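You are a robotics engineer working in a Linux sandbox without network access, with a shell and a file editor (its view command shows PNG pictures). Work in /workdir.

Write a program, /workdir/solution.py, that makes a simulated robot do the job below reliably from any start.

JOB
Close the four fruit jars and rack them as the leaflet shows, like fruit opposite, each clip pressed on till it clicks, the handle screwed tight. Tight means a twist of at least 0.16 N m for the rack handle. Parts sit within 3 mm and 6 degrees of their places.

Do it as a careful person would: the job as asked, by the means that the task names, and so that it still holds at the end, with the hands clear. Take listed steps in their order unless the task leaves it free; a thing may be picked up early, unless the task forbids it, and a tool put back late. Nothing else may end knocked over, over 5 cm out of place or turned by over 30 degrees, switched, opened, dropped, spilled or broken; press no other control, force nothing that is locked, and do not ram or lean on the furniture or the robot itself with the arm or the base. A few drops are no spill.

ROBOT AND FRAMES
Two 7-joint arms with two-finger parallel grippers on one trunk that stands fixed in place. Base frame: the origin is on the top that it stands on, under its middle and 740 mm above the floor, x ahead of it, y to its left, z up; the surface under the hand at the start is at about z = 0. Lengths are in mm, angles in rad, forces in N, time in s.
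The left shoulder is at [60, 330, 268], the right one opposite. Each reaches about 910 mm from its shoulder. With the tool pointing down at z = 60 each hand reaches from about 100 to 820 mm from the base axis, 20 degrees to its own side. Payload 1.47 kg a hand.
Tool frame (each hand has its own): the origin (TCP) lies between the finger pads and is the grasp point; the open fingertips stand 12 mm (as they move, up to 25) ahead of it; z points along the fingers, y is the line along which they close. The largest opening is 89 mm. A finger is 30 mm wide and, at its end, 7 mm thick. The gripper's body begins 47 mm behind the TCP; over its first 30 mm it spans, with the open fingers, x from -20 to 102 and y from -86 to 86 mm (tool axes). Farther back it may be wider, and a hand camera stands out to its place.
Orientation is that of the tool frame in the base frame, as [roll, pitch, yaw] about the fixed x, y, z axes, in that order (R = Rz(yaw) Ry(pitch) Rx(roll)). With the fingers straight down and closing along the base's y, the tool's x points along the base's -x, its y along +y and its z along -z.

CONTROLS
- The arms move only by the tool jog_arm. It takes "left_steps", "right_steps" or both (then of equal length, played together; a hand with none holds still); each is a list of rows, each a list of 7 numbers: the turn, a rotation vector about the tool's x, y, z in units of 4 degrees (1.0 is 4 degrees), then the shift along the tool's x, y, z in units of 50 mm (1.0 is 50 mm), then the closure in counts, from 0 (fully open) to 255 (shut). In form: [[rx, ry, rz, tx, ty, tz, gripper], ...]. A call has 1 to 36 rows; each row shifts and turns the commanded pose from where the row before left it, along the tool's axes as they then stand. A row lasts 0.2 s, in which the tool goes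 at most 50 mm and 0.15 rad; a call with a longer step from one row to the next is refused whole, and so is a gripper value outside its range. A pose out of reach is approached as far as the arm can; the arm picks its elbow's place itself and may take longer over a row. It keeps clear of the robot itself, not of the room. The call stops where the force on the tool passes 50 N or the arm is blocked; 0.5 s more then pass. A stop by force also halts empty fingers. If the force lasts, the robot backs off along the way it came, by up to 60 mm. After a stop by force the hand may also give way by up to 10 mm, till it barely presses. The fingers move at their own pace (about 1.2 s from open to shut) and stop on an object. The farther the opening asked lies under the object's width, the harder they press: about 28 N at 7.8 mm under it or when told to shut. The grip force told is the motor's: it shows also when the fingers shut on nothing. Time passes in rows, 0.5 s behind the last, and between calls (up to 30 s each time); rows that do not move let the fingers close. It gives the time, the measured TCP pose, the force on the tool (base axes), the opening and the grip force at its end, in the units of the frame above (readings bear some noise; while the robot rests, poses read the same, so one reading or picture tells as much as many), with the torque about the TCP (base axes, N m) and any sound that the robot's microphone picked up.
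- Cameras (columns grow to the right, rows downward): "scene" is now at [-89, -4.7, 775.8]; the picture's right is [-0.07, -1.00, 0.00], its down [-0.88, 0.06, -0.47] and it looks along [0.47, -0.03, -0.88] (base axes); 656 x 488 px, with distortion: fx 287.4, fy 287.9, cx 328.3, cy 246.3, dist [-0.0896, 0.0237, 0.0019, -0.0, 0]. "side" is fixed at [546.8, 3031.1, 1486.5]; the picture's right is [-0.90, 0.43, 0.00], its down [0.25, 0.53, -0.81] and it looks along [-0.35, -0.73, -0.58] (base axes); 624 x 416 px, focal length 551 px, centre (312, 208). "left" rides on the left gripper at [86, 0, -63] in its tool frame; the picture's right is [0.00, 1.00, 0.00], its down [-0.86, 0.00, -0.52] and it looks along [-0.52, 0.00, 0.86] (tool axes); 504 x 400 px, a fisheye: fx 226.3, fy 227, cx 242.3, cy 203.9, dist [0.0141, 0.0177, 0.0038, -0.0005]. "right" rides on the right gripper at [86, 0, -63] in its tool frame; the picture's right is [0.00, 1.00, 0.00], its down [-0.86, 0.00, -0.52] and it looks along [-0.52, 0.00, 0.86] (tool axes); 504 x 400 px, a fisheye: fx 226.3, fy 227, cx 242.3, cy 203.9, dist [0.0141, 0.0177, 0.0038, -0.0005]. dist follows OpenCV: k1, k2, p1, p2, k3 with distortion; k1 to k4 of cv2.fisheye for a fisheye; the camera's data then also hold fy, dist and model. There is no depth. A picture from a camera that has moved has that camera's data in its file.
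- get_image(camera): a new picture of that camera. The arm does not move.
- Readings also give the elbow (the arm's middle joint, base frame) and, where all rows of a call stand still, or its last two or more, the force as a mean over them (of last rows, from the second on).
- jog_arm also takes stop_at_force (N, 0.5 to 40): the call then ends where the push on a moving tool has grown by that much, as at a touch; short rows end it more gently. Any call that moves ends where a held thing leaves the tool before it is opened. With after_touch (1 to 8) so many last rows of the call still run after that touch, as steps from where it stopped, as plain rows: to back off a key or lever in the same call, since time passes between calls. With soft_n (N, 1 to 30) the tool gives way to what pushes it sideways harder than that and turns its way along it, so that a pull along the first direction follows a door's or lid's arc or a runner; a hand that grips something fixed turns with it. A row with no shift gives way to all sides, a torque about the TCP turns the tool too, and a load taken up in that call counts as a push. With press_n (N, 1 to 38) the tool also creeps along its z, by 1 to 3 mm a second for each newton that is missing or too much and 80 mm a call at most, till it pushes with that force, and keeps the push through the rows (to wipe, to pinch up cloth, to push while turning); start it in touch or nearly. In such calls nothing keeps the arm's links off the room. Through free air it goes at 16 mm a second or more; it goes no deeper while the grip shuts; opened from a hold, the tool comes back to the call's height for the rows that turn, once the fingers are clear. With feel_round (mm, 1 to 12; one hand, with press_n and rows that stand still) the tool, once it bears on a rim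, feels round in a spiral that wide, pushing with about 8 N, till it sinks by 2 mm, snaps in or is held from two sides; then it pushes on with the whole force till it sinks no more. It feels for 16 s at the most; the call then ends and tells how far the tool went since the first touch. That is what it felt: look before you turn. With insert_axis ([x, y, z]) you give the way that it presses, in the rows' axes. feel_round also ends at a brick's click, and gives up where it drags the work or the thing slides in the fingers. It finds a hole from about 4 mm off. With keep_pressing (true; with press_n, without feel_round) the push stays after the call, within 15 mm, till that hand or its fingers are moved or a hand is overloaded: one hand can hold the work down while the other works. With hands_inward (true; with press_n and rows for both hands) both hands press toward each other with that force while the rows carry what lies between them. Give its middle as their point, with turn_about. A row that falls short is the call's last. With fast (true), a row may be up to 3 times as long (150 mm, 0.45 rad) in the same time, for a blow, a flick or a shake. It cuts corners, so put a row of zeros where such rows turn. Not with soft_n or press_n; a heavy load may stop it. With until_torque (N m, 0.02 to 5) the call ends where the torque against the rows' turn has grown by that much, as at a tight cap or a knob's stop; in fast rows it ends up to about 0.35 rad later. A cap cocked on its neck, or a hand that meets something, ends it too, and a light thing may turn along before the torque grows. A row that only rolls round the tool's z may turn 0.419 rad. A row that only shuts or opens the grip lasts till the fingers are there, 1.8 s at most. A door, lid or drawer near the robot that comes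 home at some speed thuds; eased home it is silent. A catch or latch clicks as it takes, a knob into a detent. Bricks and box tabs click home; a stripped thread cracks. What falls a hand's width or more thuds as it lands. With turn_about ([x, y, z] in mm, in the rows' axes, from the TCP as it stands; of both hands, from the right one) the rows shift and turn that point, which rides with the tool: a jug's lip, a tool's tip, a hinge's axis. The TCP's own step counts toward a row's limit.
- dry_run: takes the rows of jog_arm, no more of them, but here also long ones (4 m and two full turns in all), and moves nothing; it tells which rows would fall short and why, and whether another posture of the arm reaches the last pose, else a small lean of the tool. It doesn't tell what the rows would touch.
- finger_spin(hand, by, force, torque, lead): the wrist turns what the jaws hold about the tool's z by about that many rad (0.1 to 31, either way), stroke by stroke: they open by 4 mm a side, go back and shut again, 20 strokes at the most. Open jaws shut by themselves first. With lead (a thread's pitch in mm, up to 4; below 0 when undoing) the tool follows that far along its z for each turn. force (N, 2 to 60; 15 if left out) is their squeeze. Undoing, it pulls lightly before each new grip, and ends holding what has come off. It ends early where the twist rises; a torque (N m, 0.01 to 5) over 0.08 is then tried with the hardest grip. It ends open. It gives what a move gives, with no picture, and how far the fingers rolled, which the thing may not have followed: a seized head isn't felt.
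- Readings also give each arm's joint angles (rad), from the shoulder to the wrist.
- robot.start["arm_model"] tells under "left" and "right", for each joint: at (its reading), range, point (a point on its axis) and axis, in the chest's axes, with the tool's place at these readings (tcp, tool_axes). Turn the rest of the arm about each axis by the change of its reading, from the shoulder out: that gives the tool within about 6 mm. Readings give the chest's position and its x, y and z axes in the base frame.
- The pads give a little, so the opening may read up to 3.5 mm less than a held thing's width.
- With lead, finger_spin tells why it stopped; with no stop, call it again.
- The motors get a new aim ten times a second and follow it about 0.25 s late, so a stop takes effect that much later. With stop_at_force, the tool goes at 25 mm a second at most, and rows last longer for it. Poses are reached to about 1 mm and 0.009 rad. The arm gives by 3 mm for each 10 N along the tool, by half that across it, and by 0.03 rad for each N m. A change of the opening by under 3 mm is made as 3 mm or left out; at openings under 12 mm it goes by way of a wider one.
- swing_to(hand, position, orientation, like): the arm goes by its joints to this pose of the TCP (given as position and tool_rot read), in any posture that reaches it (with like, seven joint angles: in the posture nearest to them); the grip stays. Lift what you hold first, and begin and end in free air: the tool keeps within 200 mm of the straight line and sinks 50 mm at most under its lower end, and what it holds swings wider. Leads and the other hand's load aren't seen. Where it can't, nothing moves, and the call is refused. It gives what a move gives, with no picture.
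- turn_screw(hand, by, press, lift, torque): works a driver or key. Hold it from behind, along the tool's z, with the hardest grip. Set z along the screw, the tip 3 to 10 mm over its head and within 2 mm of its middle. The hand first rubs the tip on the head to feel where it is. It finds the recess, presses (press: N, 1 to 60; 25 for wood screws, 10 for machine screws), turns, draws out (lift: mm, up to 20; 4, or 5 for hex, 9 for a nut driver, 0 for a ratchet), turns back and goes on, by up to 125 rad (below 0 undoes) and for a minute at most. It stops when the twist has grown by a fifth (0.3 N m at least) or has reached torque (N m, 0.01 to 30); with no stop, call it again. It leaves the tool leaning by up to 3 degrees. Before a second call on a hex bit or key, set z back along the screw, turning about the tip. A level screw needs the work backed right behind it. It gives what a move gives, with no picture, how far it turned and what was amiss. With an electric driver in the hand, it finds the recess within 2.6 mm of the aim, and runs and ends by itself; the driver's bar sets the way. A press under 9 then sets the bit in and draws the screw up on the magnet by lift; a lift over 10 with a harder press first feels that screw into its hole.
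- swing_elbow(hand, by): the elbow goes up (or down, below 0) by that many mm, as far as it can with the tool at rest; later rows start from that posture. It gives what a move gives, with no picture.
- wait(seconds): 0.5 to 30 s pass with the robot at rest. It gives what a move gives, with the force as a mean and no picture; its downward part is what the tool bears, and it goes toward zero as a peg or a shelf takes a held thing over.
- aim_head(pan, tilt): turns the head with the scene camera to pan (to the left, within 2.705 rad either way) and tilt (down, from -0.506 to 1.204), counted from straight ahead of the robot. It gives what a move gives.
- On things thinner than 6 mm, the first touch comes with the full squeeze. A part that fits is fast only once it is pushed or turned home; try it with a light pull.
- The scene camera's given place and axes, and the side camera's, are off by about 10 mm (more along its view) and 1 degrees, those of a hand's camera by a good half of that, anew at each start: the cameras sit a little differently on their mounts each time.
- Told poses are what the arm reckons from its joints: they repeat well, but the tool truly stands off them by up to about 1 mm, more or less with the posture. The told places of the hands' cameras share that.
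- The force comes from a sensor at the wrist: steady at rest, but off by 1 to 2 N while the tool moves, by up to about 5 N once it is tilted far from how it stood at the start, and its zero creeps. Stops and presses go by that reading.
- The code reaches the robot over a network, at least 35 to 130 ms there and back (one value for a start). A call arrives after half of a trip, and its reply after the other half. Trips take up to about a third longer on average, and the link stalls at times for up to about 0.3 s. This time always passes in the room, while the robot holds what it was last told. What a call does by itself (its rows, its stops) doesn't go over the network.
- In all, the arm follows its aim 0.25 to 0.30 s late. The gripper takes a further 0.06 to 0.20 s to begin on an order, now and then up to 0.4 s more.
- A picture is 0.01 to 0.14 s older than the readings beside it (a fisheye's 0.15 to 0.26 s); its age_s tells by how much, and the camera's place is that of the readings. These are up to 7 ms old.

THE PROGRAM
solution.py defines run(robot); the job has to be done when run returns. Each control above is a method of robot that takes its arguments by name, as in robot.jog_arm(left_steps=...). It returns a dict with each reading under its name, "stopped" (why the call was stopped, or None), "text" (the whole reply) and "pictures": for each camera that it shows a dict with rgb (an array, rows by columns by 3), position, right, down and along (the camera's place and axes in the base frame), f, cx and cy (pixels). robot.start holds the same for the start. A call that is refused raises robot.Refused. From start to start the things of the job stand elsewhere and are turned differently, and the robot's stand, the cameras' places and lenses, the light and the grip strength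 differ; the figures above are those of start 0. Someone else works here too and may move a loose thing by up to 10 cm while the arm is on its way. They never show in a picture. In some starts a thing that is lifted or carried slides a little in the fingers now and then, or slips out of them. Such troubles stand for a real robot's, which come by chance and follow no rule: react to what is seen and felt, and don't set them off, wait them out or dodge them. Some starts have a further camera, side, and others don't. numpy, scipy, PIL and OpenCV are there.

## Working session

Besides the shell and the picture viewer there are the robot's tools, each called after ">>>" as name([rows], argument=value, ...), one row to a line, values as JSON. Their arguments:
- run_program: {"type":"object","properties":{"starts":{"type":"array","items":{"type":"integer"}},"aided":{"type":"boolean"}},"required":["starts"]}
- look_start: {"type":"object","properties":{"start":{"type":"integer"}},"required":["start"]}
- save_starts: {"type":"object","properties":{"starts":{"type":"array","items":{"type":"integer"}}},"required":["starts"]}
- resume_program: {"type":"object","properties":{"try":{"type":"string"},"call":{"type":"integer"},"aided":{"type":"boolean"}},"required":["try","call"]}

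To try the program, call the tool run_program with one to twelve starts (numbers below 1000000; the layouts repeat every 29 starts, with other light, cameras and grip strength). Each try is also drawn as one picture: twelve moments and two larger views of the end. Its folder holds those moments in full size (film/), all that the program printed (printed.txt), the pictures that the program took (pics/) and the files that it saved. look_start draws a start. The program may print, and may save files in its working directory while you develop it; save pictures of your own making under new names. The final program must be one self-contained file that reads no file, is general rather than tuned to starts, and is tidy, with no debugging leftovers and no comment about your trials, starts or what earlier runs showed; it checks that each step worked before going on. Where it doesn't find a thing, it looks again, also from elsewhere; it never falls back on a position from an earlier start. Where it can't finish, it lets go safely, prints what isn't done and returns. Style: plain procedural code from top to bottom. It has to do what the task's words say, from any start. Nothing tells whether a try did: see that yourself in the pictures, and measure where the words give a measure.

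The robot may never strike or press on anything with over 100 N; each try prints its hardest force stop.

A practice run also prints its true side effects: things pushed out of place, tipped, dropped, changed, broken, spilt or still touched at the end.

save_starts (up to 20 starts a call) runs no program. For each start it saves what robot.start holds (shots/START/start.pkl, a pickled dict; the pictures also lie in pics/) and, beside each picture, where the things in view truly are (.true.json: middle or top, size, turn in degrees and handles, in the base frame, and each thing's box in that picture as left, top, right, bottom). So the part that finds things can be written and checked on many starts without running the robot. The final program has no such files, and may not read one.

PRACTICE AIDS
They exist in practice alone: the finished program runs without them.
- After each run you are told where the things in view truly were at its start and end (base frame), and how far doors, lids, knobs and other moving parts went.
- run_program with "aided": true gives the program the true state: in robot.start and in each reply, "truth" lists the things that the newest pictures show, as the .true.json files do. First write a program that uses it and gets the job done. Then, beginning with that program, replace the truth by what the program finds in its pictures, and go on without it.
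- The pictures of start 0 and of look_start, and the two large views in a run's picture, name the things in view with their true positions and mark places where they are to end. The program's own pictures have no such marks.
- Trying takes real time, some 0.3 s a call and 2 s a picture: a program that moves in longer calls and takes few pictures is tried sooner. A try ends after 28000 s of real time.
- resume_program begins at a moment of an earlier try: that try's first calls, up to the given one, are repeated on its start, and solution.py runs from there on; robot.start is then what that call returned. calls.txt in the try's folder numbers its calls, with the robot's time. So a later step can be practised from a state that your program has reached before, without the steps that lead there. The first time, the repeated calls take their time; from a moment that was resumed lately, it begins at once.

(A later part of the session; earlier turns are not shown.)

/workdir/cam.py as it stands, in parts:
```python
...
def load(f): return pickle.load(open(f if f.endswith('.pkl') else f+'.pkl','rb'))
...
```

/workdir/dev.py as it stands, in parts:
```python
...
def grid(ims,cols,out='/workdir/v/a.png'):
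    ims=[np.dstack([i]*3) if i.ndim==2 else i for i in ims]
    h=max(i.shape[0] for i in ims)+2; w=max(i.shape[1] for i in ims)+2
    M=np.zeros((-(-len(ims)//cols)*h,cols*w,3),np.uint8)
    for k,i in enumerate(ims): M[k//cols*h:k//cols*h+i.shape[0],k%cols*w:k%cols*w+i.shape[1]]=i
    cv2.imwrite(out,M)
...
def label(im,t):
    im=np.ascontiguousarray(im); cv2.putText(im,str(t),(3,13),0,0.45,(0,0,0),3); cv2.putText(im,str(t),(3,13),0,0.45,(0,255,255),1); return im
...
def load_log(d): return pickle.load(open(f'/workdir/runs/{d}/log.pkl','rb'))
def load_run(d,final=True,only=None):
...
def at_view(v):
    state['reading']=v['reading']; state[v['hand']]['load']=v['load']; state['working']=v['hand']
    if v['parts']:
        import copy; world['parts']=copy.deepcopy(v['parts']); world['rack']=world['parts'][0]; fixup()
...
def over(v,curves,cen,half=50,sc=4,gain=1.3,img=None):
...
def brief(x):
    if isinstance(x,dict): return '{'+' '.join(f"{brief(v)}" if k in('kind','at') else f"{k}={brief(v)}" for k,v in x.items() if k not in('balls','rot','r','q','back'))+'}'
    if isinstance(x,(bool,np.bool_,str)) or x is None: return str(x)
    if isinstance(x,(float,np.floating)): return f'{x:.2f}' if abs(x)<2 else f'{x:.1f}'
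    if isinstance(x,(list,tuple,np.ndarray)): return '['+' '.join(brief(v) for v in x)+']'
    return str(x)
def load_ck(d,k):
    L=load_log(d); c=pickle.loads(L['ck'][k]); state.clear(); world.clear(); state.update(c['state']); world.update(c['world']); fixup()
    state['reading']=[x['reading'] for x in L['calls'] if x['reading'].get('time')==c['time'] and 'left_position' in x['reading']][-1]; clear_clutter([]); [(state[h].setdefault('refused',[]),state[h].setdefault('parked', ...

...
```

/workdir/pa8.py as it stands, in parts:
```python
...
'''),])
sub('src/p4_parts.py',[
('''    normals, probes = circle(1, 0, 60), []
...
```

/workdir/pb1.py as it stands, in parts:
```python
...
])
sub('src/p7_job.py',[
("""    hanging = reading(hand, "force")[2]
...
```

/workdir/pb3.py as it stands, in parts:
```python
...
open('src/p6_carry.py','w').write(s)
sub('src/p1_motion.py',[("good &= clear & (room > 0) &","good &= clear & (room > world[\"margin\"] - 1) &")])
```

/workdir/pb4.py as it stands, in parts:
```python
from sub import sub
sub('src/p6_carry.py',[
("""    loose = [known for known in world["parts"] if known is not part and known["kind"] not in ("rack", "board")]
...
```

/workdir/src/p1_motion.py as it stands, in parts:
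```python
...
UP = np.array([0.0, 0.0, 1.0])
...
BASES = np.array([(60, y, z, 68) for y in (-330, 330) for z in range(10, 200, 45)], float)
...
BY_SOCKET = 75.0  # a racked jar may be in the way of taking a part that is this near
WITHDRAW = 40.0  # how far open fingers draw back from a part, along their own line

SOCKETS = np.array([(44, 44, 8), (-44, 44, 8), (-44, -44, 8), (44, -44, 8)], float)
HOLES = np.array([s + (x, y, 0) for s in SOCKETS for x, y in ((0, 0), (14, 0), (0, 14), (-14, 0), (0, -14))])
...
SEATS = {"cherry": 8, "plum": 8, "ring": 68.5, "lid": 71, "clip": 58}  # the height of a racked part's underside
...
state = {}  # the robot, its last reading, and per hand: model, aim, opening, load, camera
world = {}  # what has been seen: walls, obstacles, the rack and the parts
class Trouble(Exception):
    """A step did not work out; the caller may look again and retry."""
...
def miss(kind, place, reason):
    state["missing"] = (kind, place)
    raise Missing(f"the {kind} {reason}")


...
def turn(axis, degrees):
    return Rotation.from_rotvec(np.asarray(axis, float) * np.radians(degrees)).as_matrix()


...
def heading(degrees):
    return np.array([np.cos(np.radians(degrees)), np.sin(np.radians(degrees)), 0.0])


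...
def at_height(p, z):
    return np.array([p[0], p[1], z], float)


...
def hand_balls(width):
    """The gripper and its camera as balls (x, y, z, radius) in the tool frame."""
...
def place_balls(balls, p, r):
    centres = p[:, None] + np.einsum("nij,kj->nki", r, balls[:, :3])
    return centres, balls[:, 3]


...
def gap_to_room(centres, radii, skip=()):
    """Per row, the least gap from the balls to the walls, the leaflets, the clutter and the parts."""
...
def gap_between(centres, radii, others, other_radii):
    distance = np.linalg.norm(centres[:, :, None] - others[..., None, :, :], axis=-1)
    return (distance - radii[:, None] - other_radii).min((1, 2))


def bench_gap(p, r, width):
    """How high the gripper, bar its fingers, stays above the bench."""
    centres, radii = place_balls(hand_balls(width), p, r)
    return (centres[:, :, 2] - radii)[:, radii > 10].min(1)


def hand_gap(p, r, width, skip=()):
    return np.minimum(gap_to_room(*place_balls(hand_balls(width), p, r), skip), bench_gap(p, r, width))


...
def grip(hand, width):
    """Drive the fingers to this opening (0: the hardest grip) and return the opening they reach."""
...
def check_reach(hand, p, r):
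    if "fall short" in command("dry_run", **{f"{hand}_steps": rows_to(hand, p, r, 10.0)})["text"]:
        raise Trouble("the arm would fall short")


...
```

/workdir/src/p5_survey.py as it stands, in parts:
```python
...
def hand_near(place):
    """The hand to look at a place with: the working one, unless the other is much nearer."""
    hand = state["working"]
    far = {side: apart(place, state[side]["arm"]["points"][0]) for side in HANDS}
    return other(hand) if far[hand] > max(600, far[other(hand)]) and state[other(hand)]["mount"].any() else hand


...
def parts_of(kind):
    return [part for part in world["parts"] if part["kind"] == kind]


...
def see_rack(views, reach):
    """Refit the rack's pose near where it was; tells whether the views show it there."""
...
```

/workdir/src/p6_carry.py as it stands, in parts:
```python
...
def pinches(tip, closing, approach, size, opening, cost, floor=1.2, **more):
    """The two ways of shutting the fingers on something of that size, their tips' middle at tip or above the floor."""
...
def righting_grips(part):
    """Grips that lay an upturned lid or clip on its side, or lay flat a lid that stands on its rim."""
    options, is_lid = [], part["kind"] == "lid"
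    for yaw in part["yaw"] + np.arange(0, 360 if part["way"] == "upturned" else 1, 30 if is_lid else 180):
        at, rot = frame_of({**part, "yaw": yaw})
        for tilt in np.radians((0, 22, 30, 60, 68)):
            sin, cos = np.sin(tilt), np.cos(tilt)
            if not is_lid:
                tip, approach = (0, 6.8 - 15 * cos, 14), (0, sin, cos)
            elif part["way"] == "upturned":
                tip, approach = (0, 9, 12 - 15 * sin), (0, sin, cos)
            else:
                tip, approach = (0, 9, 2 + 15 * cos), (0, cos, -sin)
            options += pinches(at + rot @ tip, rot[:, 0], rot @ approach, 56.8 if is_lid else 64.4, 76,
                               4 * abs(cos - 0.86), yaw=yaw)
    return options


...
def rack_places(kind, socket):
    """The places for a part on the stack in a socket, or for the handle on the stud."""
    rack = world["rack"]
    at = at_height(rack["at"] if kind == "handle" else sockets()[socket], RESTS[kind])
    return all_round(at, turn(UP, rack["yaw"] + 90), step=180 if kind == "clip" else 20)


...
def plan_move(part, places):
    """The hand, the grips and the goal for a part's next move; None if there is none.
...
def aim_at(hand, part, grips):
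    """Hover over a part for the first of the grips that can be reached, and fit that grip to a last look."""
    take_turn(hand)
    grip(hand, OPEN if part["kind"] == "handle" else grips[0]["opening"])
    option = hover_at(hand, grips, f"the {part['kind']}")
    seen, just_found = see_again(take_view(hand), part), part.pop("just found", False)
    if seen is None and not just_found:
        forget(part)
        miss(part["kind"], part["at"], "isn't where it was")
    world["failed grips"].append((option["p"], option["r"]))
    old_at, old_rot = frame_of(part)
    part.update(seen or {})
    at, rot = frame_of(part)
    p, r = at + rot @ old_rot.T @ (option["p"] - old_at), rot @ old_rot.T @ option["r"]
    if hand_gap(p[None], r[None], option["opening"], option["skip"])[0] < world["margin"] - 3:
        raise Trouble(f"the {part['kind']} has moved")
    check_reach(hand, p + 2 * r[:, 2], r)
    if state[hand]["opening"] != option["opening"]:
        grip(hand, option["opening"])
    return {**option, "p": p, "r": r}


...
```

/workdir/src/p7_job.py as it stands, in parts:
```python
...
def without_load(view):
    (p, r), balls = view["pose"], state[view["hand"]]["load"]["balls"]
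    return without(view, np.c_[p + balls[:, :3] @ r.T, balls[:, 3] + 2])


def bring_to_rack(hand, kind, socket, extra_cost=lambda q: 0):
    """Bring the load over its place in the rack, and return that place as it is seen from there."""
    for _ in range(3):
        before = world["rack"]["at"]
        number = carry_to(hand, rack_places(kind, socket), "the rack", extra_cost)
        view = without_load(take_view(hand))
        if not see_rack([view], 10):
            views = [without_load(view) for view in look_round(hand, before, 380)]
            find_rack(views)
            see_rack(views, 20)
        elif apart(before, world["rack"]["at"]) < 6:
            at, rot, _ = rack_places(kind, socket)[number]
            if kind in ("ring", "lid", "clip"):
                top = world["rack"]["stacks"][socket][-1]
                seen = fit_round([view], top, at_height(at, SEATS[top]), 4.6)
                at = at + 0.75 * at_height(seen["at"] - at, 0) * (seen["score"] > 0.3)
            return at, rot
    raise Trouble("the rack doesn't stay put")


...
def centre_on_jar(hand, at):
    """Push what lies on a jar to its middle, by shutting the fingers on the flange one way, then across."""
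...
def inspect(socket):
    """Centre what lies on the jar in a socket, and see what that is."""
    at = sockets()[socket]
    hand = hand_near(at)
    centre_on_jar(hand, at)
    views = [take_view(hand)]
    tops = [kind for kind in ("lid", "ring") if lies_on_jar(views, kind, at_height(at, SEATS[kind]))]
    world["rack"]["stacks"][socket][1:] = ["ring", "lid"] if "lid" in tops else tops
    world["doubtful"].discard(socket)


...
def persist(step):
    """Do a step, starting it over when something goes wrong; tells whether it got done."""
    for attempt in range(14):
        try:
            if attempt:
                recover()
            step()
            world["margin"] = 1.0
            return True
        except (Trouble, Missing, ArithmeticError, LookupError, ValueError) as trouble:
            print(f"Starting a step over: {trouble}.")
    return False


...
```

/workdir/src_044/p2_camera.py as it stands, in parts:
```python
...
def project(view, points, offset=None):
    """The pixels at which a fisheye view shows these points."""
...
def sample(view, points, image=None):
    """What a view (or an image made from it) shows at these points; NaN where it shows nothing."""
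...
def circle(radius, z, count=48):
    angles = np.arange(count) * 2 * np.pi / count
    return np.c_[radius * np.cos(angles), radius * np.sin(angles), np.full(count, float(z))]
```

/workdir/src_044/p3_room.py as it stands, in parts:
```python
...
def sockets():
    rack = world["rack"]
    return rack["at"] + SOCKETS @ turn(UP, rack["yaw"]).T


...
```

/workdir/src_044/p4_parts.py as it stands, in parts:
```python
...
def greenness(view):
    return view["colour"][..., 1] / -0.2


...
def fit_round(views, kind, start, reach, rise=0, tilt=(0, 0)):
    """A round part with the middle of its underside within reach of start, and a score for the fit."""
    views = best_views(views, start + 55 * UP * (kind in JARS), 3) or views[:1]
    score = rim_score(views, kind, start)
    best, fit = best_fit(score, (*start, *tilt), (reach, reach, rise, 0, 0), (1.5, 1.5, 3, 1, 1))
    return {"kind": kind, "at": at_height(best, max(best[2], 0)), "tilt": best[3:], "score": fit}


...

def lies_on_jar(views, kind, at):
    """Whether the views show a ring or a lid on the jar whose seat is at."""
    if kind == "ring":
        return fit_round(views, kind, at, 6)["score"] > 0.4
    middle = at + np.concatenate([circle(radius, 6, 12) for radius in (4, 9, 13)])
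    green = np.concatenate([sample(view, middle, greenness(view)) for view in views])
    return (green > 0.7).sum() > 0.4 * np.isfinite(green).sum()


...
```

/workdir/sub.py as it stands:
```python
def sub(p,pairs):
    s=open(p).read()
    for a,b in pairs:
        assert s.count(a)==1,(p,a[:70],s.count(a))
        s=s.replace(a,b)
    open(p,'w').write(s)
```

```bash
cd /workdir && python - <<'E'
from sub import sub
sub('src/p1_motion.py',[("""    return np.minimum(gap_to_room(*place_balls(hand_balls(width), p, r), skip), bench_gap(p, r, width))
""","""    centres, radii = place_balls(hand_balls(width), p, r)
    return np.min([gap_to_room(centres, radii, skip), bench_gap(p, r, width),
                   gap_between(centres, radii, BASES[:, :3], BASES[:, 3]) - 19], 0)
""")])
sub('src/p6_carry.py',[("""    check_reach(hand, p + 2 * r[:, 2], r)
    if state[hand]["opening"] != option["opening"]:
        grip(hand, option["opening"])
""","""    if state[hand]["opening"] != option["opening"]:
        grip(hand, option["opening"])
    check_reach(hand, p + 2 * r[:, 2], r)
""")])
E
grep -n -E "clip|RETRY|==" runs/048_start181/trace.txt | awk -F: '$1>95' | cut -c1-210 | head -70; cat t83.py
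```

```text
97:== ck11 616.3 advance [3, 2, 2, 2]
107:== ck12 648.2 advance [3, 3, 2, 2]
117:== ck13 679.9 advance [3, 3, 3, 2]
124:680 RETRY no hand can take the lid
131:680 RETRY no hand can take the lid
139:== ck14 733.1 advance [3, 3, 3, 3]
140:733 v71 plan_pick (clip True (left {size: 14.8 opening: 26 cost: 5.83} tilt 22)) [1.4s]
141:743 v72 see_again ({clip [471.2 -348.3 0.0] yaw: 61.61 way: lying s0.49} -> {clip [473.8 -348.8 0.0] yaw: 65.09 way: lying s0.38}) [0.0s]
142:754 v72 pick ({clip size: 14.8 opening: 26 [-42.3 -0.3 40.7]} 14.9) [0.2s]
144:777 v72 plan_pick (clip True (left {size: 14.8 opening: 28 cost: 1.61} tilt 0)) [0.1s]
146:782 v73 see_again ({clip [360.3 40.1 0.0] yaw: -0.01 way: standing} -> {clip [361.2 43.7 0.0] yaw: -0.01 way: standing s0.57}) [0.0s]
147:794 v73 pick ({clip size: 14.8 opening: 28 [0.0 0.0 54.0]} 14.9) [0.3s]
150:   ! 808.6 traced/add_clip/press_home/shift/glide snap 
152:== ck15 813.0 advance [4, 3, 3, 3]
153:813 v74 plan_pick (clip True (right {size: 64.4 opening: 78 cost: 3.52} tilt 30)) [0.9s]
160:857 v75 see_again ({clip [556.7 -363.7 0.0] yaw: 86.52 way: lying s0.54} -> {clip [554.9 -362.3 0.0] yaw: 89.04 way: lying s0.32}) [0.0s]
161:870 v75 pick ({clip size: 64.4 opening: 78 [-12.0 0.3 28.1]} 64.8) [1.4s]
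165:898 v75 plan_pick (clip True (right {size: 14.8 opening: 28 cost: 1.79} tilt 0)) [0.1s]
166:904 v76 see_again ({clip [360.4 39.5 0.0] yaw: -150.06 way: standing} -> {clip [362.1 39.9 0.0] yaw: -150.45 way: standing s0.43}) [0.0s]
167:916 v76 pick ({clip size: 14.8 opening: 28 [0.0 0.0 54.0]} 14.9) [0.2s]
170:   ! 932.4 traced/add_clip/press_home/shift/glide snap 
172:== ck16 936.8 advance [4, 4, 3, 3]
173:937 v77 plan_pick (clip True (left {size: 64.4 opening: 72 cost: 5.1} tilt 30)) [0.7s]
174:959 v78 see_again ({clip [299.6 -427.5 0.0] yaw: 31.87 way: lying s0.5} -> {clip [296.5 -421.4 0.0] yaw: 32.78 way: lying s0.47}) [0.0s]
175:959 pick TROUBLE the clip has moved
176:959 RETRY the clip has moved
177:959 v78 plan_pick (clip True None) [0.1s]
178:959 v78 plan_pick (clip False (right {size: 13.5 opening: 26 cost: 5.05} tilt 22)) [0.7s]
181:982 v79 see_again ({clip [419.8 -451.5 0.0] yaw: 237.48 way: lying s0.5} -> {clip [420.3 -451.4 0.0] yaw: 235.7 way: lying s0.42}) [0.0s]
182:992 v79 pick ({clip size: 13.5 opening: 26 [-0.2 -35.0 24.0]} 15.2) [0.4s]
185:1013 v79 plan_pick (clip True (right {size: 64.4 opening: 78 cost: 2.56} tilt 22)) [0.8s]
186:1017 v80 see_again ({clip [364.7 37.4 0.0] yaw: -122.72 way: lying} -> {clip [365.7 35.0 0.0] yaw: -123.68 way: lying s0.6}) [0.0s]
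187:1028 v80 pick ({clip size: 64.4 opening: 78 [-15.3 -0.2 24.6]} 64.8) [0.2s]
188:   ! 1032.8 traced/add_clip/fetch/set_down/carry_to/carry_to/hover_at/travel thud 
189:1033 RETRY the clip has slipped out of the fingers
190:1049 v83 note_clips [{clip [296.5 -421.4 0.0] yaw: 32.78 way: lying s0.47} {clip [339.9 -58.6 0.0] yaw: 325.49 way: lying s0.46}] [9.7s]
191:1049 v83 search_near ([378.0 35.1 125.9] [{clip [296.5 -421.4 0.0] yaw: 32.78 way: lying s0.47} {clip [339.9 -58.6 0.0] yaw: 325.49 way: lying s0.46}]) [10.3s]
192:1049 v83 plan_pick (clip True (right {size: 64.4 opening: 78 cost: 2.19} tilt 30)) [0.7s]
193:1064 v84 see_again ({clip [339.9 -58.6 0.0] yaw: 325.49 way: lying s0.46} -> {clip [339.8 -57.5 0.0] yaw: 321.74 way: lying s0.4}) [0.0s]
194:1074 v84 pick ({clip size: 64.4 opening: 78 [-12.0 0.2 28.1]} 64.8) [0.2s]
195:1082 RETRY the clip has slipped out of the fingers
197:1098 v87 note_clips [{clip [296.5 -421.4 0.0] yaw: 32.78 way: lying s0.47}] [9.7s]
198:1098 v87 search_near ([362.9 39.6 87.2] [{clip [296.5 -421.4 0.0] yaw: 32.78 way: lying s0.47}]) [10.3s]
199:1098 v87 plan_pick (clip True None) [0.0s]
200:1098 v87 plan_pick (clip False None) [0.0s]
201:1098 v87 plan_pick (clip False None) [0.0s]
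202:1098 make_room TROUBLE no hand can take the clip
203:1098 RETRY no hand can take the clip
204:1098 v87 plan_pick (clip True None) [0.1s]
205:1098 v87 plan_pick (clip False None) [0.1s]
206:1098 v87 plan_pick (clip False None) [0.1s]
207:1098 make_room TROUBLE no hand can take the clip
208:1098 RETRY no hand can take the clip
209:1098 v87 plan_pick (clip True (left {size: 64.4 opening: 78 cost: 8.01} tilt 30)) [0.7s]
210:1133 v88 see_again ({clip [296.5 -421.4 0.0] yaw: 32.78 way: lying s0.47} -> {clip [299.2 -425.0 0.0] yaw: 32.98 way: lying s0.47}) [0.0s]
211:1141 pick TROUBLE the clip doesn't let the fingers down
212:1141 RETRY the clip doesn't let the fingers down
213:1176 v91 note_clips [{clip [299.2 -428.1 0.0] yaw: 30.91 way: lying s0.54}] [11.0s]
214:1176 v91 search_near ([299.2 -425.0 0.0] [{clip [299.2 -428.1 0.0] yaw: 30.91 way: lying s0.54}]) [12.3s]
215:1176 v91 plan_pick (clip True (left {size: 64.4 opening: 78 cost: 9.65} tilt 30)) [0.9s]
216:1207 v92 see_again ({clip [299.2 -428.1 0.0] yaw: 30.91 way: lying s0.54} -> {clip [296.4 -422.5 0.0] yaw: 32.11 way: lying s0.43}) [0.0s]
217:1216 pick TROUBLE the clip doesn't let the fingers down
218:1216 RETRY the clip doesn't let the fingers down
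219:1250 v95 note_clips [{clip [298.2 -427.7 0.0] yaw: 33.0 way: lying s0.51}] [9.8s]
220:1250 v95 search_near ([296.4 -422.5 0.0] [{clip [298.2 -427.7 0.0] yaw: 33.0 way: lying s0.51}]) [11.2s]
221:1250 v95 plan_pick (clip True None) [0.2s]
222:1250 v95 plan_pick (clip False (right {size: 13.5 opening: 26 cost: 10.75} tilt 30)) [2.6s]
223:1269 v96 see_again ({clip [298.2 -427.7 0.0] yaw: 33.0 way: lying s0.51} -> {clip [299.9 -427.5 0.0] yaw: 33.53 way: lying s0.35}) [0.0s]
224:1277 pick TROUBLE the clip doesn't let the fingers down
225:1277 RETRY the clip doesn't let the fingers down
exec(open('dev.py').read())
for d in sorted(glob.glob('runs/04[35]_*')+glob.glob('runs/038_*')):
    d=d[5:]
    ks=[int(l.split()[1][2:]) for l in open(f'runs/{d}/trace.txt') if l.startswith('== ') and '[4, 4, 4, 4]' in l]
    if not ks or (len(sys.argv)>1 and not any(a in d for a in sys.argv[1:])): continue
    load_ck(d,ks[0]); H=parts_of('handle')
    if not H: continue
    h=H[0]; t=time.time(); out=[]
    for final,goal in ((True,free_spots(h,True)),(False,free_spots(h,False))):
        pl=plan_pick(h,goal,final)
        out.append(pl and [(pl[0][0],brief(o['cost']),brief(o['load']['at']),round(np.degrees(np.arccos(-o['r'][2,2]))),brief(hand_gap(o['p'][None],o['r'][None],o['opening'],[h])[0])) for o in pl[1][:1]])
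    print(d,int(d.split('start')[1])%29,brief(h['at']),str(out).replace("'",''),round(time.time()-t,1))
```

```bash
cd /workdir && sed -n '226,400p' runs/048_start181/trace.txt | grep -v "None) \[" | cut -c1-190 | head -60; ls runs/048_start181; cat runs/048_start181/printed.txt | tail -5; ls runs/048_start181/film
```

```text
1297 v99 note_clips [{clip [299.3 -428.2 0.0] yaw: 31.01 way: lying s0.55}] [9.8s]
1297 v99 search_near ([299.9 -427.5 0.0] [{clip [299.3 -428.2 0.0] yaw: 31.01 way: lying s0.55}]) [11.0s]
1297 v99 plan_pick (clip False (right {size: 64.4 opening: 78 cost: 9.64} tilt 0)) [2.9s]
1312 v100 see_again ({clip [299.3 -428.2 0.0] yaw: 31.01 way: lying s0.55} -> {clip [298.4 -427.2 0.0] yaw: 28.9 way: lying s0.57}) [0.0s]
1325 v100 pick ({clip size: 64.4 opening: 78 [-16.6 -0.8 15.8]} 64.5) [0.2s]
1338 v100 touch_down ([380.2 28.8 8.0] high -0.0) [0.0s]
1342 v100 plan_pick (clip True (right {size: 64.4 opening: 78 cost: 2.35} tilt 30)) [0.8s]
1347 v101 see_again ({clip [355.4 42.6 0.0] yaw: 61.1 way: lying} -> {clip [356.9 43.4 0.0] yaw: 61.38 way: lying s0.37}) [0.0s]
1358 v101 pick ({clip size: 64.4 opening: 78 [-11.7 0.2 27.7]} 64.5) [0.4s]
1374 v101 touch_down ([360.0 40.0 0.0] high 0.22) [0.1s]
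1378 v101 plan_pick (clip True (left {size: 14.8 opening: 28 cost: 1.46} tilt 0)) [0.1s]
1398 v102 see_again ({clip [359.8 39.6 0.0] yaw: -149.91 way: standing} -> {clip [360.8 40.2 0.0] yaw: -149.63 way: standing s0.46}) [0.1s]
1410 v102 pick ({clip size: 14.8 opening: 28 [0.0 0.0 54.0]} 14.9) [0.7s]
1414 v103 see_rack (True {rack [184.8 -45.9 0.0] yaw: 9.8}) [0.3s]
1421 v103 touch_down ([148.9 -97.8 59.4] high 1.16) [0.0s]
   ! 1428.2 traced/add_clip/press_home/shift/glide snap 
1429 v103 press_home (22.0 [148.9 -97.1 113.1]) [0.1s]
== ck17 1432.6 advance [4, 4, 4, 3]
1470 v110 note_clips [] [5.3s]
1503 v117 note_clips [] [22.7s]
   ~ 1528.1 right [1.07, 0.04, 0.03, 2.21, -0.13, 1.03, 2.48] [0.86, 0.04, 0.24, 2.22, -0.14, 1.02, 2.5]
1578 v126 note_clips [{clip [323.1 416.0 8.0] yaw: 0.29 way: upturned s0.37}] [23.1s]
1578 v126 plan_pick (clip False (left {size: 64.4 opening: 76 cost: 3.02 yaw: 180.29} tilt 30)) [0.4s]
1608 v127 see_again ({clip [323.1 416.0 8.0] yaw: 0.29 way: upturned s0.37} -> {clip [327.7 411.0 8.0] yaw: -3.24 way: upturned s0.42}) [0.0s]
1619 pick TROUBLE the clip isn't between the fingers
1619 RETRY the clip isn't between the fingers
1634 v130 note_clips [] [9.9s]
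1634 v130 search_near ([327.7 411.0 8.0] []) [11.0s]
1680 v137 note_clips [] [4.7s]
1714 v144 note_clips [] [22.8s]
   ~ 1738.8 right [1.08, 0.04, 0.02, 2.21, -0.14, 1.03, 2.49] [0.89, 0.04, 0.21, 2.21, -0.14, 1.03, 2.49]
1789 v153 note_clips [{clip [334.2 415.9 8.0] yaw: -0.1 way: upturned s0.37}] [24.3s]
1789 v153 plan_pick (clip False (left {size: 64.4 opening: 76 cost: 8.0 yaw: 179.9} tilt 30)) [1.2s]
1819 v154 see_again ({clip [334.2 415.9 8.0] yaw: -0.1 way: upturned s0.37} -> {clip [328.9 408.3 8.0] yaw: 0.38 way: upturned s0.55}) [0.0s]
1829 pick TROUBLE the clip isn't between the fingers
1829 RETRY the clip isn't between the fingers
1847 v157 note_clips [{clip [332.9 428.7 0.0] yaw: -1.01 way: upturned s0.34}] [10.2s]
1847 v157 search_near ([328.9 408.3 8.0] [{clip [332.9 428.7 0.0] yaw: -1.01 way: upturned s0.34}]) [11.2s]
1847 v157 plan_pick (clip True (left {size: 64.4 opening: 76 cost: 13.22 yaw: 178.99} tilt 60)) [0.7s]
1867 v158 see_again ({clip [332.9 428.7 0.0] yaw: -1.01 way: upturned s0.34} -> {clip [333.8 428.8 0.0] yaw: -0.34 way: upturned s0.52}) [0.0s]
1880 pick TROUBLE the clip isn't between the fingers
1880 RETRY the clip isn't between the fingers
   ~ 1887.4 left [0.44, 0.04, -0.38, 2.18, -0.29, 1.44, 0.77] [0.56, 0.04, -0.5, 2.18, -0.29, 1.44, 0.77]
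   ~ 1890.4 left [-0.23, 0.01, 0.0, 2.22, -0.08, 1.25, -0.19] [-0.07, 0.02, -0.16, 2.22, -0.08, 1.25, -0.19]
1904 v161 note_clips [] [9.8s]
1904 v161 search_near ([333.8 428.8 0.0] []) [11.4s]
1950 v168 note_clips [] [5.7s]
1984 v175 note_clips [] [24.6s]
   ~ 2010.5 right [1.08, 0.04, 0.02, 2.21, -0.13, 1.03, 2.48] [0.88, 0.04, 0.22, 2.21, -0.14, 1.03, 2.49]
2060 v184 note_clips [{clip [323.2 417.0 16.0] yaw: 0.48 way: upturned s0.37}] [25.3s]
2060 make_room TROUBLE no hand can take the clip
2060 RETRY no hand can take the clip
2060 make_room TROUBLE no hand can take the clip
2060 RETRY no hand can take the clip
2060 make_room TROUBLE no hand can take the clip
2060 RETRY no hand can take the clip
2060 make_room TROUBLE no hand can take the clip
2060 RETRY no hand can take the clip
2060 v184 plan_pick (clip False (left {size: 64.4 opening: 76 cost: 11.02 yaw: 180.48} tilt 30)) [1.5s]
2092 v185 see_again ({clip [323.2 417.0 16.0] yaw: 0.48 way: upturned s0.37} -> {clip [323.4 418.9 16.0] yaw: -1.03 way: upturned s0.42}) [0.0s]
calls.txt
film
film.png
log.pkl
pics
printed.txt
solution.py
trace.txt
Starting a step over: the clip isn't between the fingers.
Starting a step over: no hand can take the clip.
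Starting a step over: the clip isn't between the fingers.
Not done: 1 of the clips not in place.
Not done: the handle not screwed tight.
00_0s.png
01_73s.png
02_133s.png
03_269s.png
04_417s.png
05_705s.png
06_870s.png
07_1190s.png
08_1479s.png
09_2032s.png
10_2374s.png
11_2770s.png
```

```bash
cd /workdir && cat > t91.py <<'E'
exec(open('dev.py').read())
d='048_start181'
V=load_run(d,only=lambda n,e:n in(84,85,86,103,127,102) or 104<=n<=117)
L=load_log(d)
for c in L['calls']:
    if c['truth'] and 1074<c['reading'].get('time',0)<1100:
        print(c['reading']['time'],c['tag'][-30:],[ (brief(t['centre'])) for t in c['truth'] if t['name']=='spring clip'])
ims=[]
for v in V:
    if v['n'] in(84,85,86): ims.append(label(over(v,[[(255,-16,29)]],(255,-16,29),60,3),v['n']))
    if v['n'] in(127,): ims.append(label(v['rgb'][:,:,::-1].copy()[20:380,60:420],v['n']))
    if v['n']>103:
        u=project(v,np.array([255,-16,29.]))
        if np.isfinite(u).all() and 30<u[0]<470 and 30<u[1]<370 and v['n']<118: ims.append(label(over(v,[[(255,-16,29)]],(255,-16,29),60,3),v['n']))
grid(ims[:8],4)
E
python t91.py | tail -12
```

```text
1074.2 ip/fetch/pick/pick/shift/glide ['[302.0 -434.0 8.0]', '[134.0 -9.0 79.0]', '[359.0 -29.0 81.0]']
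1076.1 ry_to/carry_to/hover_at/travel ['[302.0 -434.0 8.0]', '[134.0 -9.0 79.0]', '[402.0 -2.0 103.0]']
1077.4 ry_to/carry_to/hover_at/travel ['[302.0 -434.0 8.0]', '[134.0 -9.0 79.0]', '[440.0 39.0 141.0]']
1079.9 ry_to/carry_to/hover_at/travel ['[302.0 -434.0 8.0]', '[134.0 -9.0 79.0]', '[399.0 39.0 119.0]']
1083.6 recover/grip ['[302.0 -434.0 8.0]', '[134.0 -9.0 79.0]', '[255.0 -16.0 29.0]']
1086.0 _round/look_at/hover_at/travel ['[302.0 -434.0 8.0]', '[134.0 -9.0 79.0]', '[255.0 -16.0 29.0]']
1087.5 _round/look_at/hover_at/travel ['[302.0 -434.0 8.0]', '[134.0 -9.0 79.0]', '[255.0 -16.0 29.0]']
1089.4 _round/look_at/hover_at/travel ['[302.0 -434.0 8.0]', '[134.0 -9.0 79.0]', '[255.0 -16.0 29.0]']
1091.0 _round/look_at/hover_at/travel ['[302.0 -434.0 8.0]', '[134.0 -9.0 79.0]', '[255.0 -16.0 29.0]']
1093.6 _round/look_at/hover_at/travel ['[302.0 -434.0 8.0]', '[134.0 -9.0 79.0]', '[255.0 -16.0 29.0]']
1095.9 _round/look_at/hover_at/travel ['[302.0 -434.0 8.0]', '[134.0 -9.0 79.0]', '[255.0 -16.0 29.0]']
1098.2 _round/look_at/hover_at/travel ['[302.0 -434.0 8.0]', '[134.0 -9.0 79.0]', '[255.0 -16.0 29.0]']
```

View /workdir/v/a.png

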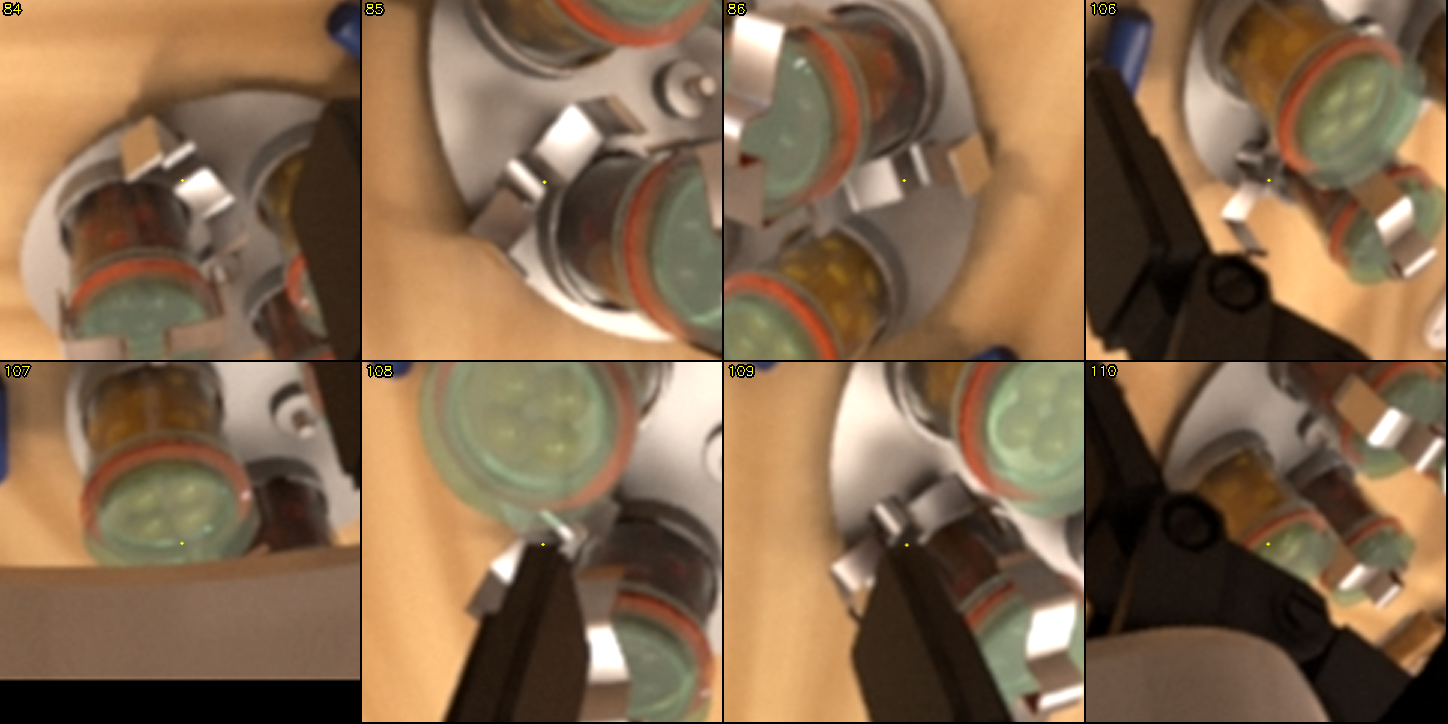

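```bash
cd /workdir && cat > t92.py <<'E'
exec(open('dev.py').read())
from multiprocessing import Pool
def one(d):
    out=[]
    try: V=load_run(d,only=lambda n,e:'bring_to_rack' in e['tag'] and 'look_round' not in e['tag'] and e['load'] and e['load']['kind'] in('clip','lid','handle'))
    except Exception as e: return out
    for v in V:
        at_view(v); w=without_load(v)
        if not see_rack([w],10): continue
        st=world['rack']['stacks']
        for k,s in enumerate(st):
            if len(s)<2: continue
            top=s[:3][-1]; at=at_height(sockets()[k],SEATS[top])
            middle = at_height(at,71) + np.concatenate([circle(radius, 6, 12) for radius in (4, 9, 13)])
            g=sample(w,middle,greenness(w)); n=np.isfinite(g).sum()
            out.append((d,v['n'],v['load']['kind'],k,len(s),int(n),float((g>0.7).sum()/max(n,1)),float(fit_round([w],'ring',at_height(at,68.5),6)['score'])))
    return out
if __name__=='__main__':
    ds=[f.split('/')[1] for f in sorted(glob.glob('runs/04[38]_*/log.pkl')+glob.glob('runs/038_*/log.pkl'))]
    with Pool(4) as P: R=sum(P.map(one,ds),[])
    pickle.dump(R,open('stk.pkl','wb'))
E
nproc; time OMP_NUM_THREADS=1 python t92.py; python - <<'E'
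import pickle,numpy as np
R=pickle.load(open('/workdir/stk.pkl','rb'))
for L in (2,3,4):
    X=[r for r in R if r[4]==L]; n=np.array([r[5] for r in X]); f=np.array([r[6] for r in X]); s=np.array([r[7] for r in X])
    print(L,len(X),'n pct',np.percentile(n,[1,5,25,50]),'frac',np.percentile(f[n>=12],[0,1,5,50,95,99,100]).round(2),'ring',np.percentile(s,[0,1,5,50]).round(2))
for r in R:
    if r[4]>=3 and r[5]>=6 and r[6]<(0.5 if r[4]==3 else 0.05): print(r)
E
```

```text
2
2 354 n pct [ 0.  0. 36. 36.] frac [0.   0.   0.   0.   0.06 0.11 0.19] ring [0.   0.   0.49 0.73]
3 565 n pct [ 0.  0. 29. 36.] frac [0. 1. 1. 1. 1. 1. 1.] ring [0.   0.   0.   0.08]
4 401 n pct [ 0.  0. 36. 36.] frac [0.21 0.45 0.56 0.74 0.92 1.   1.  ] ring [0.   0.   0.   0.03]
('048_start189', 75, 'clip', 2, 3, 36, 0.0, 0.7438152313232422)
('048_start189', 79, 'clip', 2, 3, 36, 0.0, 0.7435632705688476)
real	1m20.872s
user	2m24.850s
sys	0m3.297s
```

```bash
cd /workdir && sed -n '/^def mean_seen/,/^def /p' src/p2_camera.py; python - <<'E'
import glob
R=[]
for f in glob.glob('/workdir/runs/04[0-8]*/trace.txt')+glob.glob('/workdir/runs/03[89]*/trace.txt'):
    K=[l.split() for l in open(f) if l.startswith('== ')]
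    for a,b in zip(K,K[1:]):
        if a[3]=='advance': R.append((round(float(b[2])-float(a[2])),f.split('/')[3],a[1],''.join(a[4:]),b[3]))
for r in sorted(R)[::-1][:32]: print(r)
E
grep -n "^==\|snap" runs/048_start189/trace.txt | sed -n 14,26p
```

```text
def mean_seen(values, axis=-1, least=0.4):
    """The mean of what is not NaN; it fades where less than that share was seen."""
    seen = np.isfinite(values)
    return np.where(seen, values, 0).sum(axis) / np.maximum(seen.sum(axis), least * values.shape[axis])


def best_fit(score, start, reach, step, rounds=3):
(3660, '048_start189', 'ck18', '[4,4,4,4]', 'stand_down')
(1899, '046_start152', 'ck2', '[2,2,2,1]', 'stand_down')
(1610, '041_start112', 'ck25', '[4,4,4,3]', 'stand_down')
(1383, '041_start115', 'ck24', '[4,4,4,3]', 'stand_down')
(1328, '048_start181', 'ck17', '[4,4,4,3]', 'stand_down')
(1321, '039_start90', 'ck41', '[3,3,3,0]', 'stand_down')
(1293, '041_start114', 'ck24', '[4,4,3,3]', 'stand_down')
(1222, '041_start109', 'ck26', '[4,4,3,1]', 'stand_down')
(1212, '040_start105', 'ck24', '[4,4,4,3]', 'stand_down')
(1041, '040_start102', 'ck21', '[4,4,4,4]', 'stand_down')
(1030, '041_start117', 'ck21', '[4,4,4,3]', 'stand_down')
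(753, '039_start87', 'ck16', '[3,3,3,3]', 'stand_down')
(742, '039_start89', 'ck16', '[3,3,3,3]', 'stand_down')
(736, '039_start85', 'ck19', '[3,3,3,3]', 'stand_down')
(736, '039_start37', 'ck17', '[4,3,3,3]', 'stand_down')
(701, '039_start86', 'ck16', '[3,3,3,3]', 'stand_down')
(691, '039_start93', 'ck32', '[3,3,3,3]', 'stand_down')
(689, '041_start110', 'ck42', '[4,4,4,4]', 'stand_down')
(648, '039_start88', 'ck13', '[3,3,3,3]', 'stand_down')
(638, '039_start92', 'ck22', '[3,3,3,3]', 'stand_down')
(620, '039_start94', 'ck20', '[3,3,3,3]', 'stand_down')
(581, '040_start99', 'ck22', '[4,4,4,4]', 'stand_down')
(579, '039_start96', 'ck46', '[3,3,3,3]', 'stand_down')
(535, '039_start91', 'ck16', '[3,3,3,3]', 'stand_down')
(512, '038_start44', 'ck17', '[4,4,4,4]', 'stand_down')
(501, '040_start106', 'ck20', '[2,2,2,1]', 'advance')
(496, '048_start181', 'ck16', '[4,4,3,3]', 'advance')
(481, '040_start106', 'ck44', '[4,4,4,4]', 'stand_down')
(478, '040_start108', 'ck20', '[4,4,4,4]', 'stand_down')
(469, '039_start37', 'ck16', '[3,3,3,3]', 'advance')
(456, '048_start167', 'ck27', '[4,4,4,4]', 'stand_down')
(443, '041_start111', 'ck19', '[4,3,3,3]', 'advance')
93:== ck13 611.4 advance [3, 3, 3, 2]
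100:== ck14 644.4 advance [3, 3, 3, 3]
112:   ! 727.7 traced/add_clip/press_home/shift/glide snap 
114:== ck15 732.1 advance [4, 3, 3, 3]
130:   ! 864.0 traced/add_clip/press_home/shift/glide snap 
132:== ck16 868.5 advance [4, 4, 3, 3]
147:   ! 979.6 traced/add_clip/press_home/shift/glide snap 
149:== ck17 984.0 advance [4, 4, 4, 3]
170:   ! 1161.0 traced/add_clip/press_home/shift/glide snap 
172:== ck18 1165.5 advance [4, 4, 4, 4]
560:== ck19 4825.8 stand_down [4, 4, 4, 4]
561:== ck20 4825.8 recover [4, 4, 4, 4]
```

```bash
cd /workdir && python - <<'E'
from sub import sub
sub('src/p4_parts.py',[('''def lies_on_jar(views, kind, at):
    """Whether the views show a ring or a lid on the jar whose seat is at."""
    if kind == "ring":
        return fit_round(views, kind, at, 6)["score"] > 0.4
    middle = at + np.concatenate([circle(radius, 6, 12) for radius in (4, 9, 13)])
    green = np.concatenate([sample(view, middle, greenness(view)) for view in views])
    return (green > 0.7).sum() > 0.4 * np.isfinite(green).sum()
''','''def green_on_jar(views, at):
    """For the points of a lid's top that the views show, whether they have a lid's colour."""
    middle = at_height(at, SEATS["lid"]) + np.concatenate([circle(radius, 6, 12) for radius in (4, 9, 13)])
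    green = np.concatenate([sample(view, middle, greenness(view)) for view in views])
    return green[np.isfinite(green)] > 0.7


def lies_on_jar(views, kind, at):
    """Whether the views show a ring or a lid on the jar whose seat is at."""
    if kind == "ring":
        return fit_round(views, kind, at, 6)["score"] > 0.4
    green = green_on_jar(views, at)
    return green.sum() > 0.4 * len(green)
''')])
sub('src/p7_job.py',[('''def bring_to_rack(hand, kind, socket, extra_cost=lambda q: 0):
''','''def check_lids(view):
    """Make sure that the lids which aren't clipped yet still lie on their jars, as far as the view shows them."""
    for socket, stack in enumerate(world["rack"]["stacks"]):
        green = green_on_jar([view], sockets()[socket])
        if stack[-1:] == ["lid"] and len(green) >= 12 and green.mean() < 0.3:
            world["doubtful"].add(socket)
            raise Trouble("a jar doesn't show its lid")


def bring_to_rack(hand, kind, socket, extra_cost=lambda q: 0):
'''),
('''            at, rot, _ = rack_places(kind, socket)[number]
''','''            check_lids(view)
            at, rot, _ = rack_places(kind, socket)[number]
'''),
('''    at = sockets()[socket]
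    hand = hand_near(at)
    centre_on_jar(hand, at)
''','''    at, stack = sockets()[socket], world["rack"]["stacks"][socket]
    hand, had_lid = hand_near(at), "lid" in stack
    centre_on_jar(hand, at)
'''),
('''    world["rack"]["stacks"][socket][1:] = ["ring", "lid"] if "lid" in tops else tops
    world["doubtful"].discard(socket)
''','''    stack[1:] = ["ring", "lid"] if "lid" in tops else tops
    world["doubtful"].discard(socket)
    if had_lid and "lid" not in stack:
        miss("lid", at, "has come off its jar")
'''),
('''    for attempt in range(14):
        try:
''','''    began = state["reading"]["time"]
    for attempt in range(14):
        if state["reading"]["time"] > began + PATIENCE:
            break
        try:
''')])
sub('src/p1_motion.py',[('''WITHDRAW = 40.0  # how far open fingers draw back from a part, along their own line
''','''WITHDRAW = 40.0  # how far open fingers draw back from a part, along their own line
PATIENCE = 1200.0  # seconds after which a step that keeps failing is given up
''')])
sub('src/p6_carry.py',[('''    """Grips that lay an upturned lid or clip on its side, or lay flat a lid that stands on its rim."""
    options, is_lid = [], part["kind"] == "lid"
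''','''    """Grips that lay an upturned lid or clip on its side, lay flat a lid on its rim, or just shift the clip."""
    options, is_lid, across = [], part["kind"] == "lid", heading(part["yaw"] + 90)
    for tilt in () if is_lid else range(-45, 46, 15):
        options += pinches(part["at"] + 4 * UP, across, turn(across, tilt) @ -UP, 16, 28, 2, final=False)
''')])
E
cat > t93.py <<'E'
exec(open('dev.py').read())
d='048_start184'; L=load_log(d); load_ck(d,len(L['ck'])-2)
print([brief(p) for p in parts_of('clip')])
world['failed grips']=[]; world['margin']=1.0
for p in parts_of('clip'):
    m=plan_move(p,rack_places('clip',3))
    print(m and (m[0],[(brief(o['cost']),o['size'],brief(o['r'][:,2]),brief(o['p'])) for o in m[1][:3]],brief(m[2][0][0]),brief(m[2][0][1])))
E
python t93.py; time python t83.py 2>&1 | cut -c1-170;  sed -i "s/^for d in sorted(glob.glob('runs\/04\[35\]_\*')/for d in sorted(glob.glob('runs\/04[358]_*')/" t83.py
```

```text
['{clip [166.1 -297.1 0.00] yaw=34.3 way=upturned standing=False score=0.27 tries=7}']
('left', [('4.5', 16, '[-0.41 -0.28 -0.87]', '[178.6 -288.6 30.2]'), ('4.5', 16, '[-0.41 -0.28 -0.87]', '[178.6 -288.6 30.2]'), ('4.5', 16, '[-0.41 -0.28 -0.87]', '[178.6 -288.6 30.2]')], '[300.0 -120.0 41.5]', '[[0.83 0.56 0.00] [0.56 -0.83 -0.00] [0.00 0.00 -1.00]]')
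038_start30 1 [308.3 -447.0 9.4] [[(r, 10.0, [-90.0 0.00 21.5], 4, 2.2)], [(r, 5.8, [-103.0 0.00 19.6], 16, 7.5)]] 2.5
038_start31 2 [349.3 -701.6 9.1] [[(r, 4.5, [-90.0 0.00 17.5], 1, 7.4)], [(r, 3.8, [90.0 -0.00 17.5], 1, 7.4)]] 1.9
038_start32 3 [309.9 -716.2 12.8] [[(r, 4.7, [-90.0 0.00 17.5], 15, 11.5)], [(r, 4.0, [90.0 -0.00 17.5], 15, 11.5)]] 2.8
038_start33 4 [169.7 -370.9 9.0] [None, [(r, 8.2, [84.6 0.00 -7.2], 23, 1.61)]] 4.9
038_start36 7 [301.6 -102.7 11.2] [[(r, 3.9, [86.9 -0.00 46.2], 21, 21.1)], [(r, 2.8, [90.0 -0.00 17.5], 0, 26.8)]] 1.9
038_start72 14 [429.4 -520.6 9.0] [[(r, 6.5, [-33.8 0.00 32.4], 22, 9.6)], [(r, 5.2, [-23.0 -134.6 38.2], 30, 15.1)]] 2.3
038_start77 19 [243.9 -252.8 14.5] [[(l, 5.2, [-48.3 0.00 30.4], 13, 11.7)], [(l, 4.5, [-48.3 0.00 30.4], 13, 11.7)]] 2.9
038_start80 22 [613.5 -361.1 10.1] [[(r, 4.3, [-90.0 -0.00 20.1], 15, 17.9)], [(r, 3.7, [-90.0 -0.00 20.1], 15, 17.9)]] 2.1
038_start82 24 [174.7 -508.1 9.5] [[(r, 3.0, [77.9 0.00 65.7], 34, 28.0)], [(r, 3.0, [-77.9 -0.00 65.7], 34, 19.0)]] 1.9
038_start84 26 [483.6 -209.6 9.0] [[(r, 4.4, [86.9 0.00 43.5], 15, 6.3)], [(r, 3.2, [90.0 -0.00 17.5], 0, 10.7)]] 2.6
043_start140 24 [175.2 -507.9 10.5] [[(r, 3.0, [77.9 -0.00 64.7], 34, 28.2)], [(r, 3.0, [-77.9 0.00 64.7], 34, 19.6)]] 1.8
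043_start141 25 [215.4 -592.9 15.5] [[(r, 2.3, [-77.9 0.00 62.5], 31, 16.5)], [(r, 2.1, [-77.9 0.00 62.5], 31, 16.5)]] 1.9
043_start142 26 [483.3 -210.4 11.0] [[(r, 4.3, [86.9 -0.00 41.6], 15, 7.5)], [(r, 3.1, [90.0 -0.00 17.5], 0, 11.2)]] 3.3
043_start143 27 [404.8 -510.5 9.1] [None, [(r, 4.6, [96.8 -0.00 -13.9], 20, 10.4)]] 2.0
043_start144 28 [219.8 -404.5 19.0] [[(l, 4.5, [86.9 0.00 40.8], 19, 6.5)], [(l, 4.1, [86.9 0.00 40.8], 19, 6.5)]] 4.8
043_start145 0 [570.3 -478.9 11.0] [[(r, 3.8, [-86.9 -0.00 43.2], 25, 31.9)], [(r, 3.1, [-86.9 -0.00 43.2], 25, 31.9)]] 2.0
043_start146 1 [304.3 -444.4 9.0] [None, [(r, 5.8, [-103.0 0.00 19.8], 16, 8.2)]] 3.6
043_start147 2 [347.9 -702.2 10.9] [[(r, 3.9, [86.9 -0.00 45.0], 23, 11.4)], [(r, 3.6, [-86.9 0.00 45.0], 23, 11.4)]] 2.0
043_start148 3 [310.9 -714.2 9.4] [[(r, 4.7, [-90.0 0.00 20.8], 15, 11.0)], [(r, 4.1, [90.0 -0.00 20.8], 15, 11.0)]] 2.4
043_start149 4 [169.0 -372.1 10.9] [[(r, 8.2, [-90.0 0.00 22.7], 30, 2.2)], [(r, 7.3, [84.6 0.00 -8.2], 24, 2.8)]] 6.1
043_start150 5 [500.7 -581.6 9.0] [[(r, 2.9, [-86.9 -0.00 43.6], 15, 22.4)], [(r, 2.6, [-86.9 -0.00 43.6], 15, 22.4)]] 1.9
043_start151 6 [447.3 -408.4 9.0] [[(r, 4.2, [-90.0 0.00 17.5], 0, 33.1)], [(r, 3.1, [-90.0 0.00 17.5], 0, 33.1)]] 2.4
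045_start154 9 [447.4 -541.9 10.5] [[(r, 2.6, [77.9 -0.00 67.6], 30, 33.4)], [(r, 2.8, [77.9 -0.00 67.6], 30, 33.4)]] 2.7
045_start158 13 [292.6 -427.1 9.0] [[(r, 10.7, [-48.1 -0.00 38.6], 17, 2.0)], [(r, 9.9, [-48.1 -0.00 38.6], 17, 2.0)]] 2.2
real	1m15.542s
user	1m11.721s
sys	0m3.088s
```

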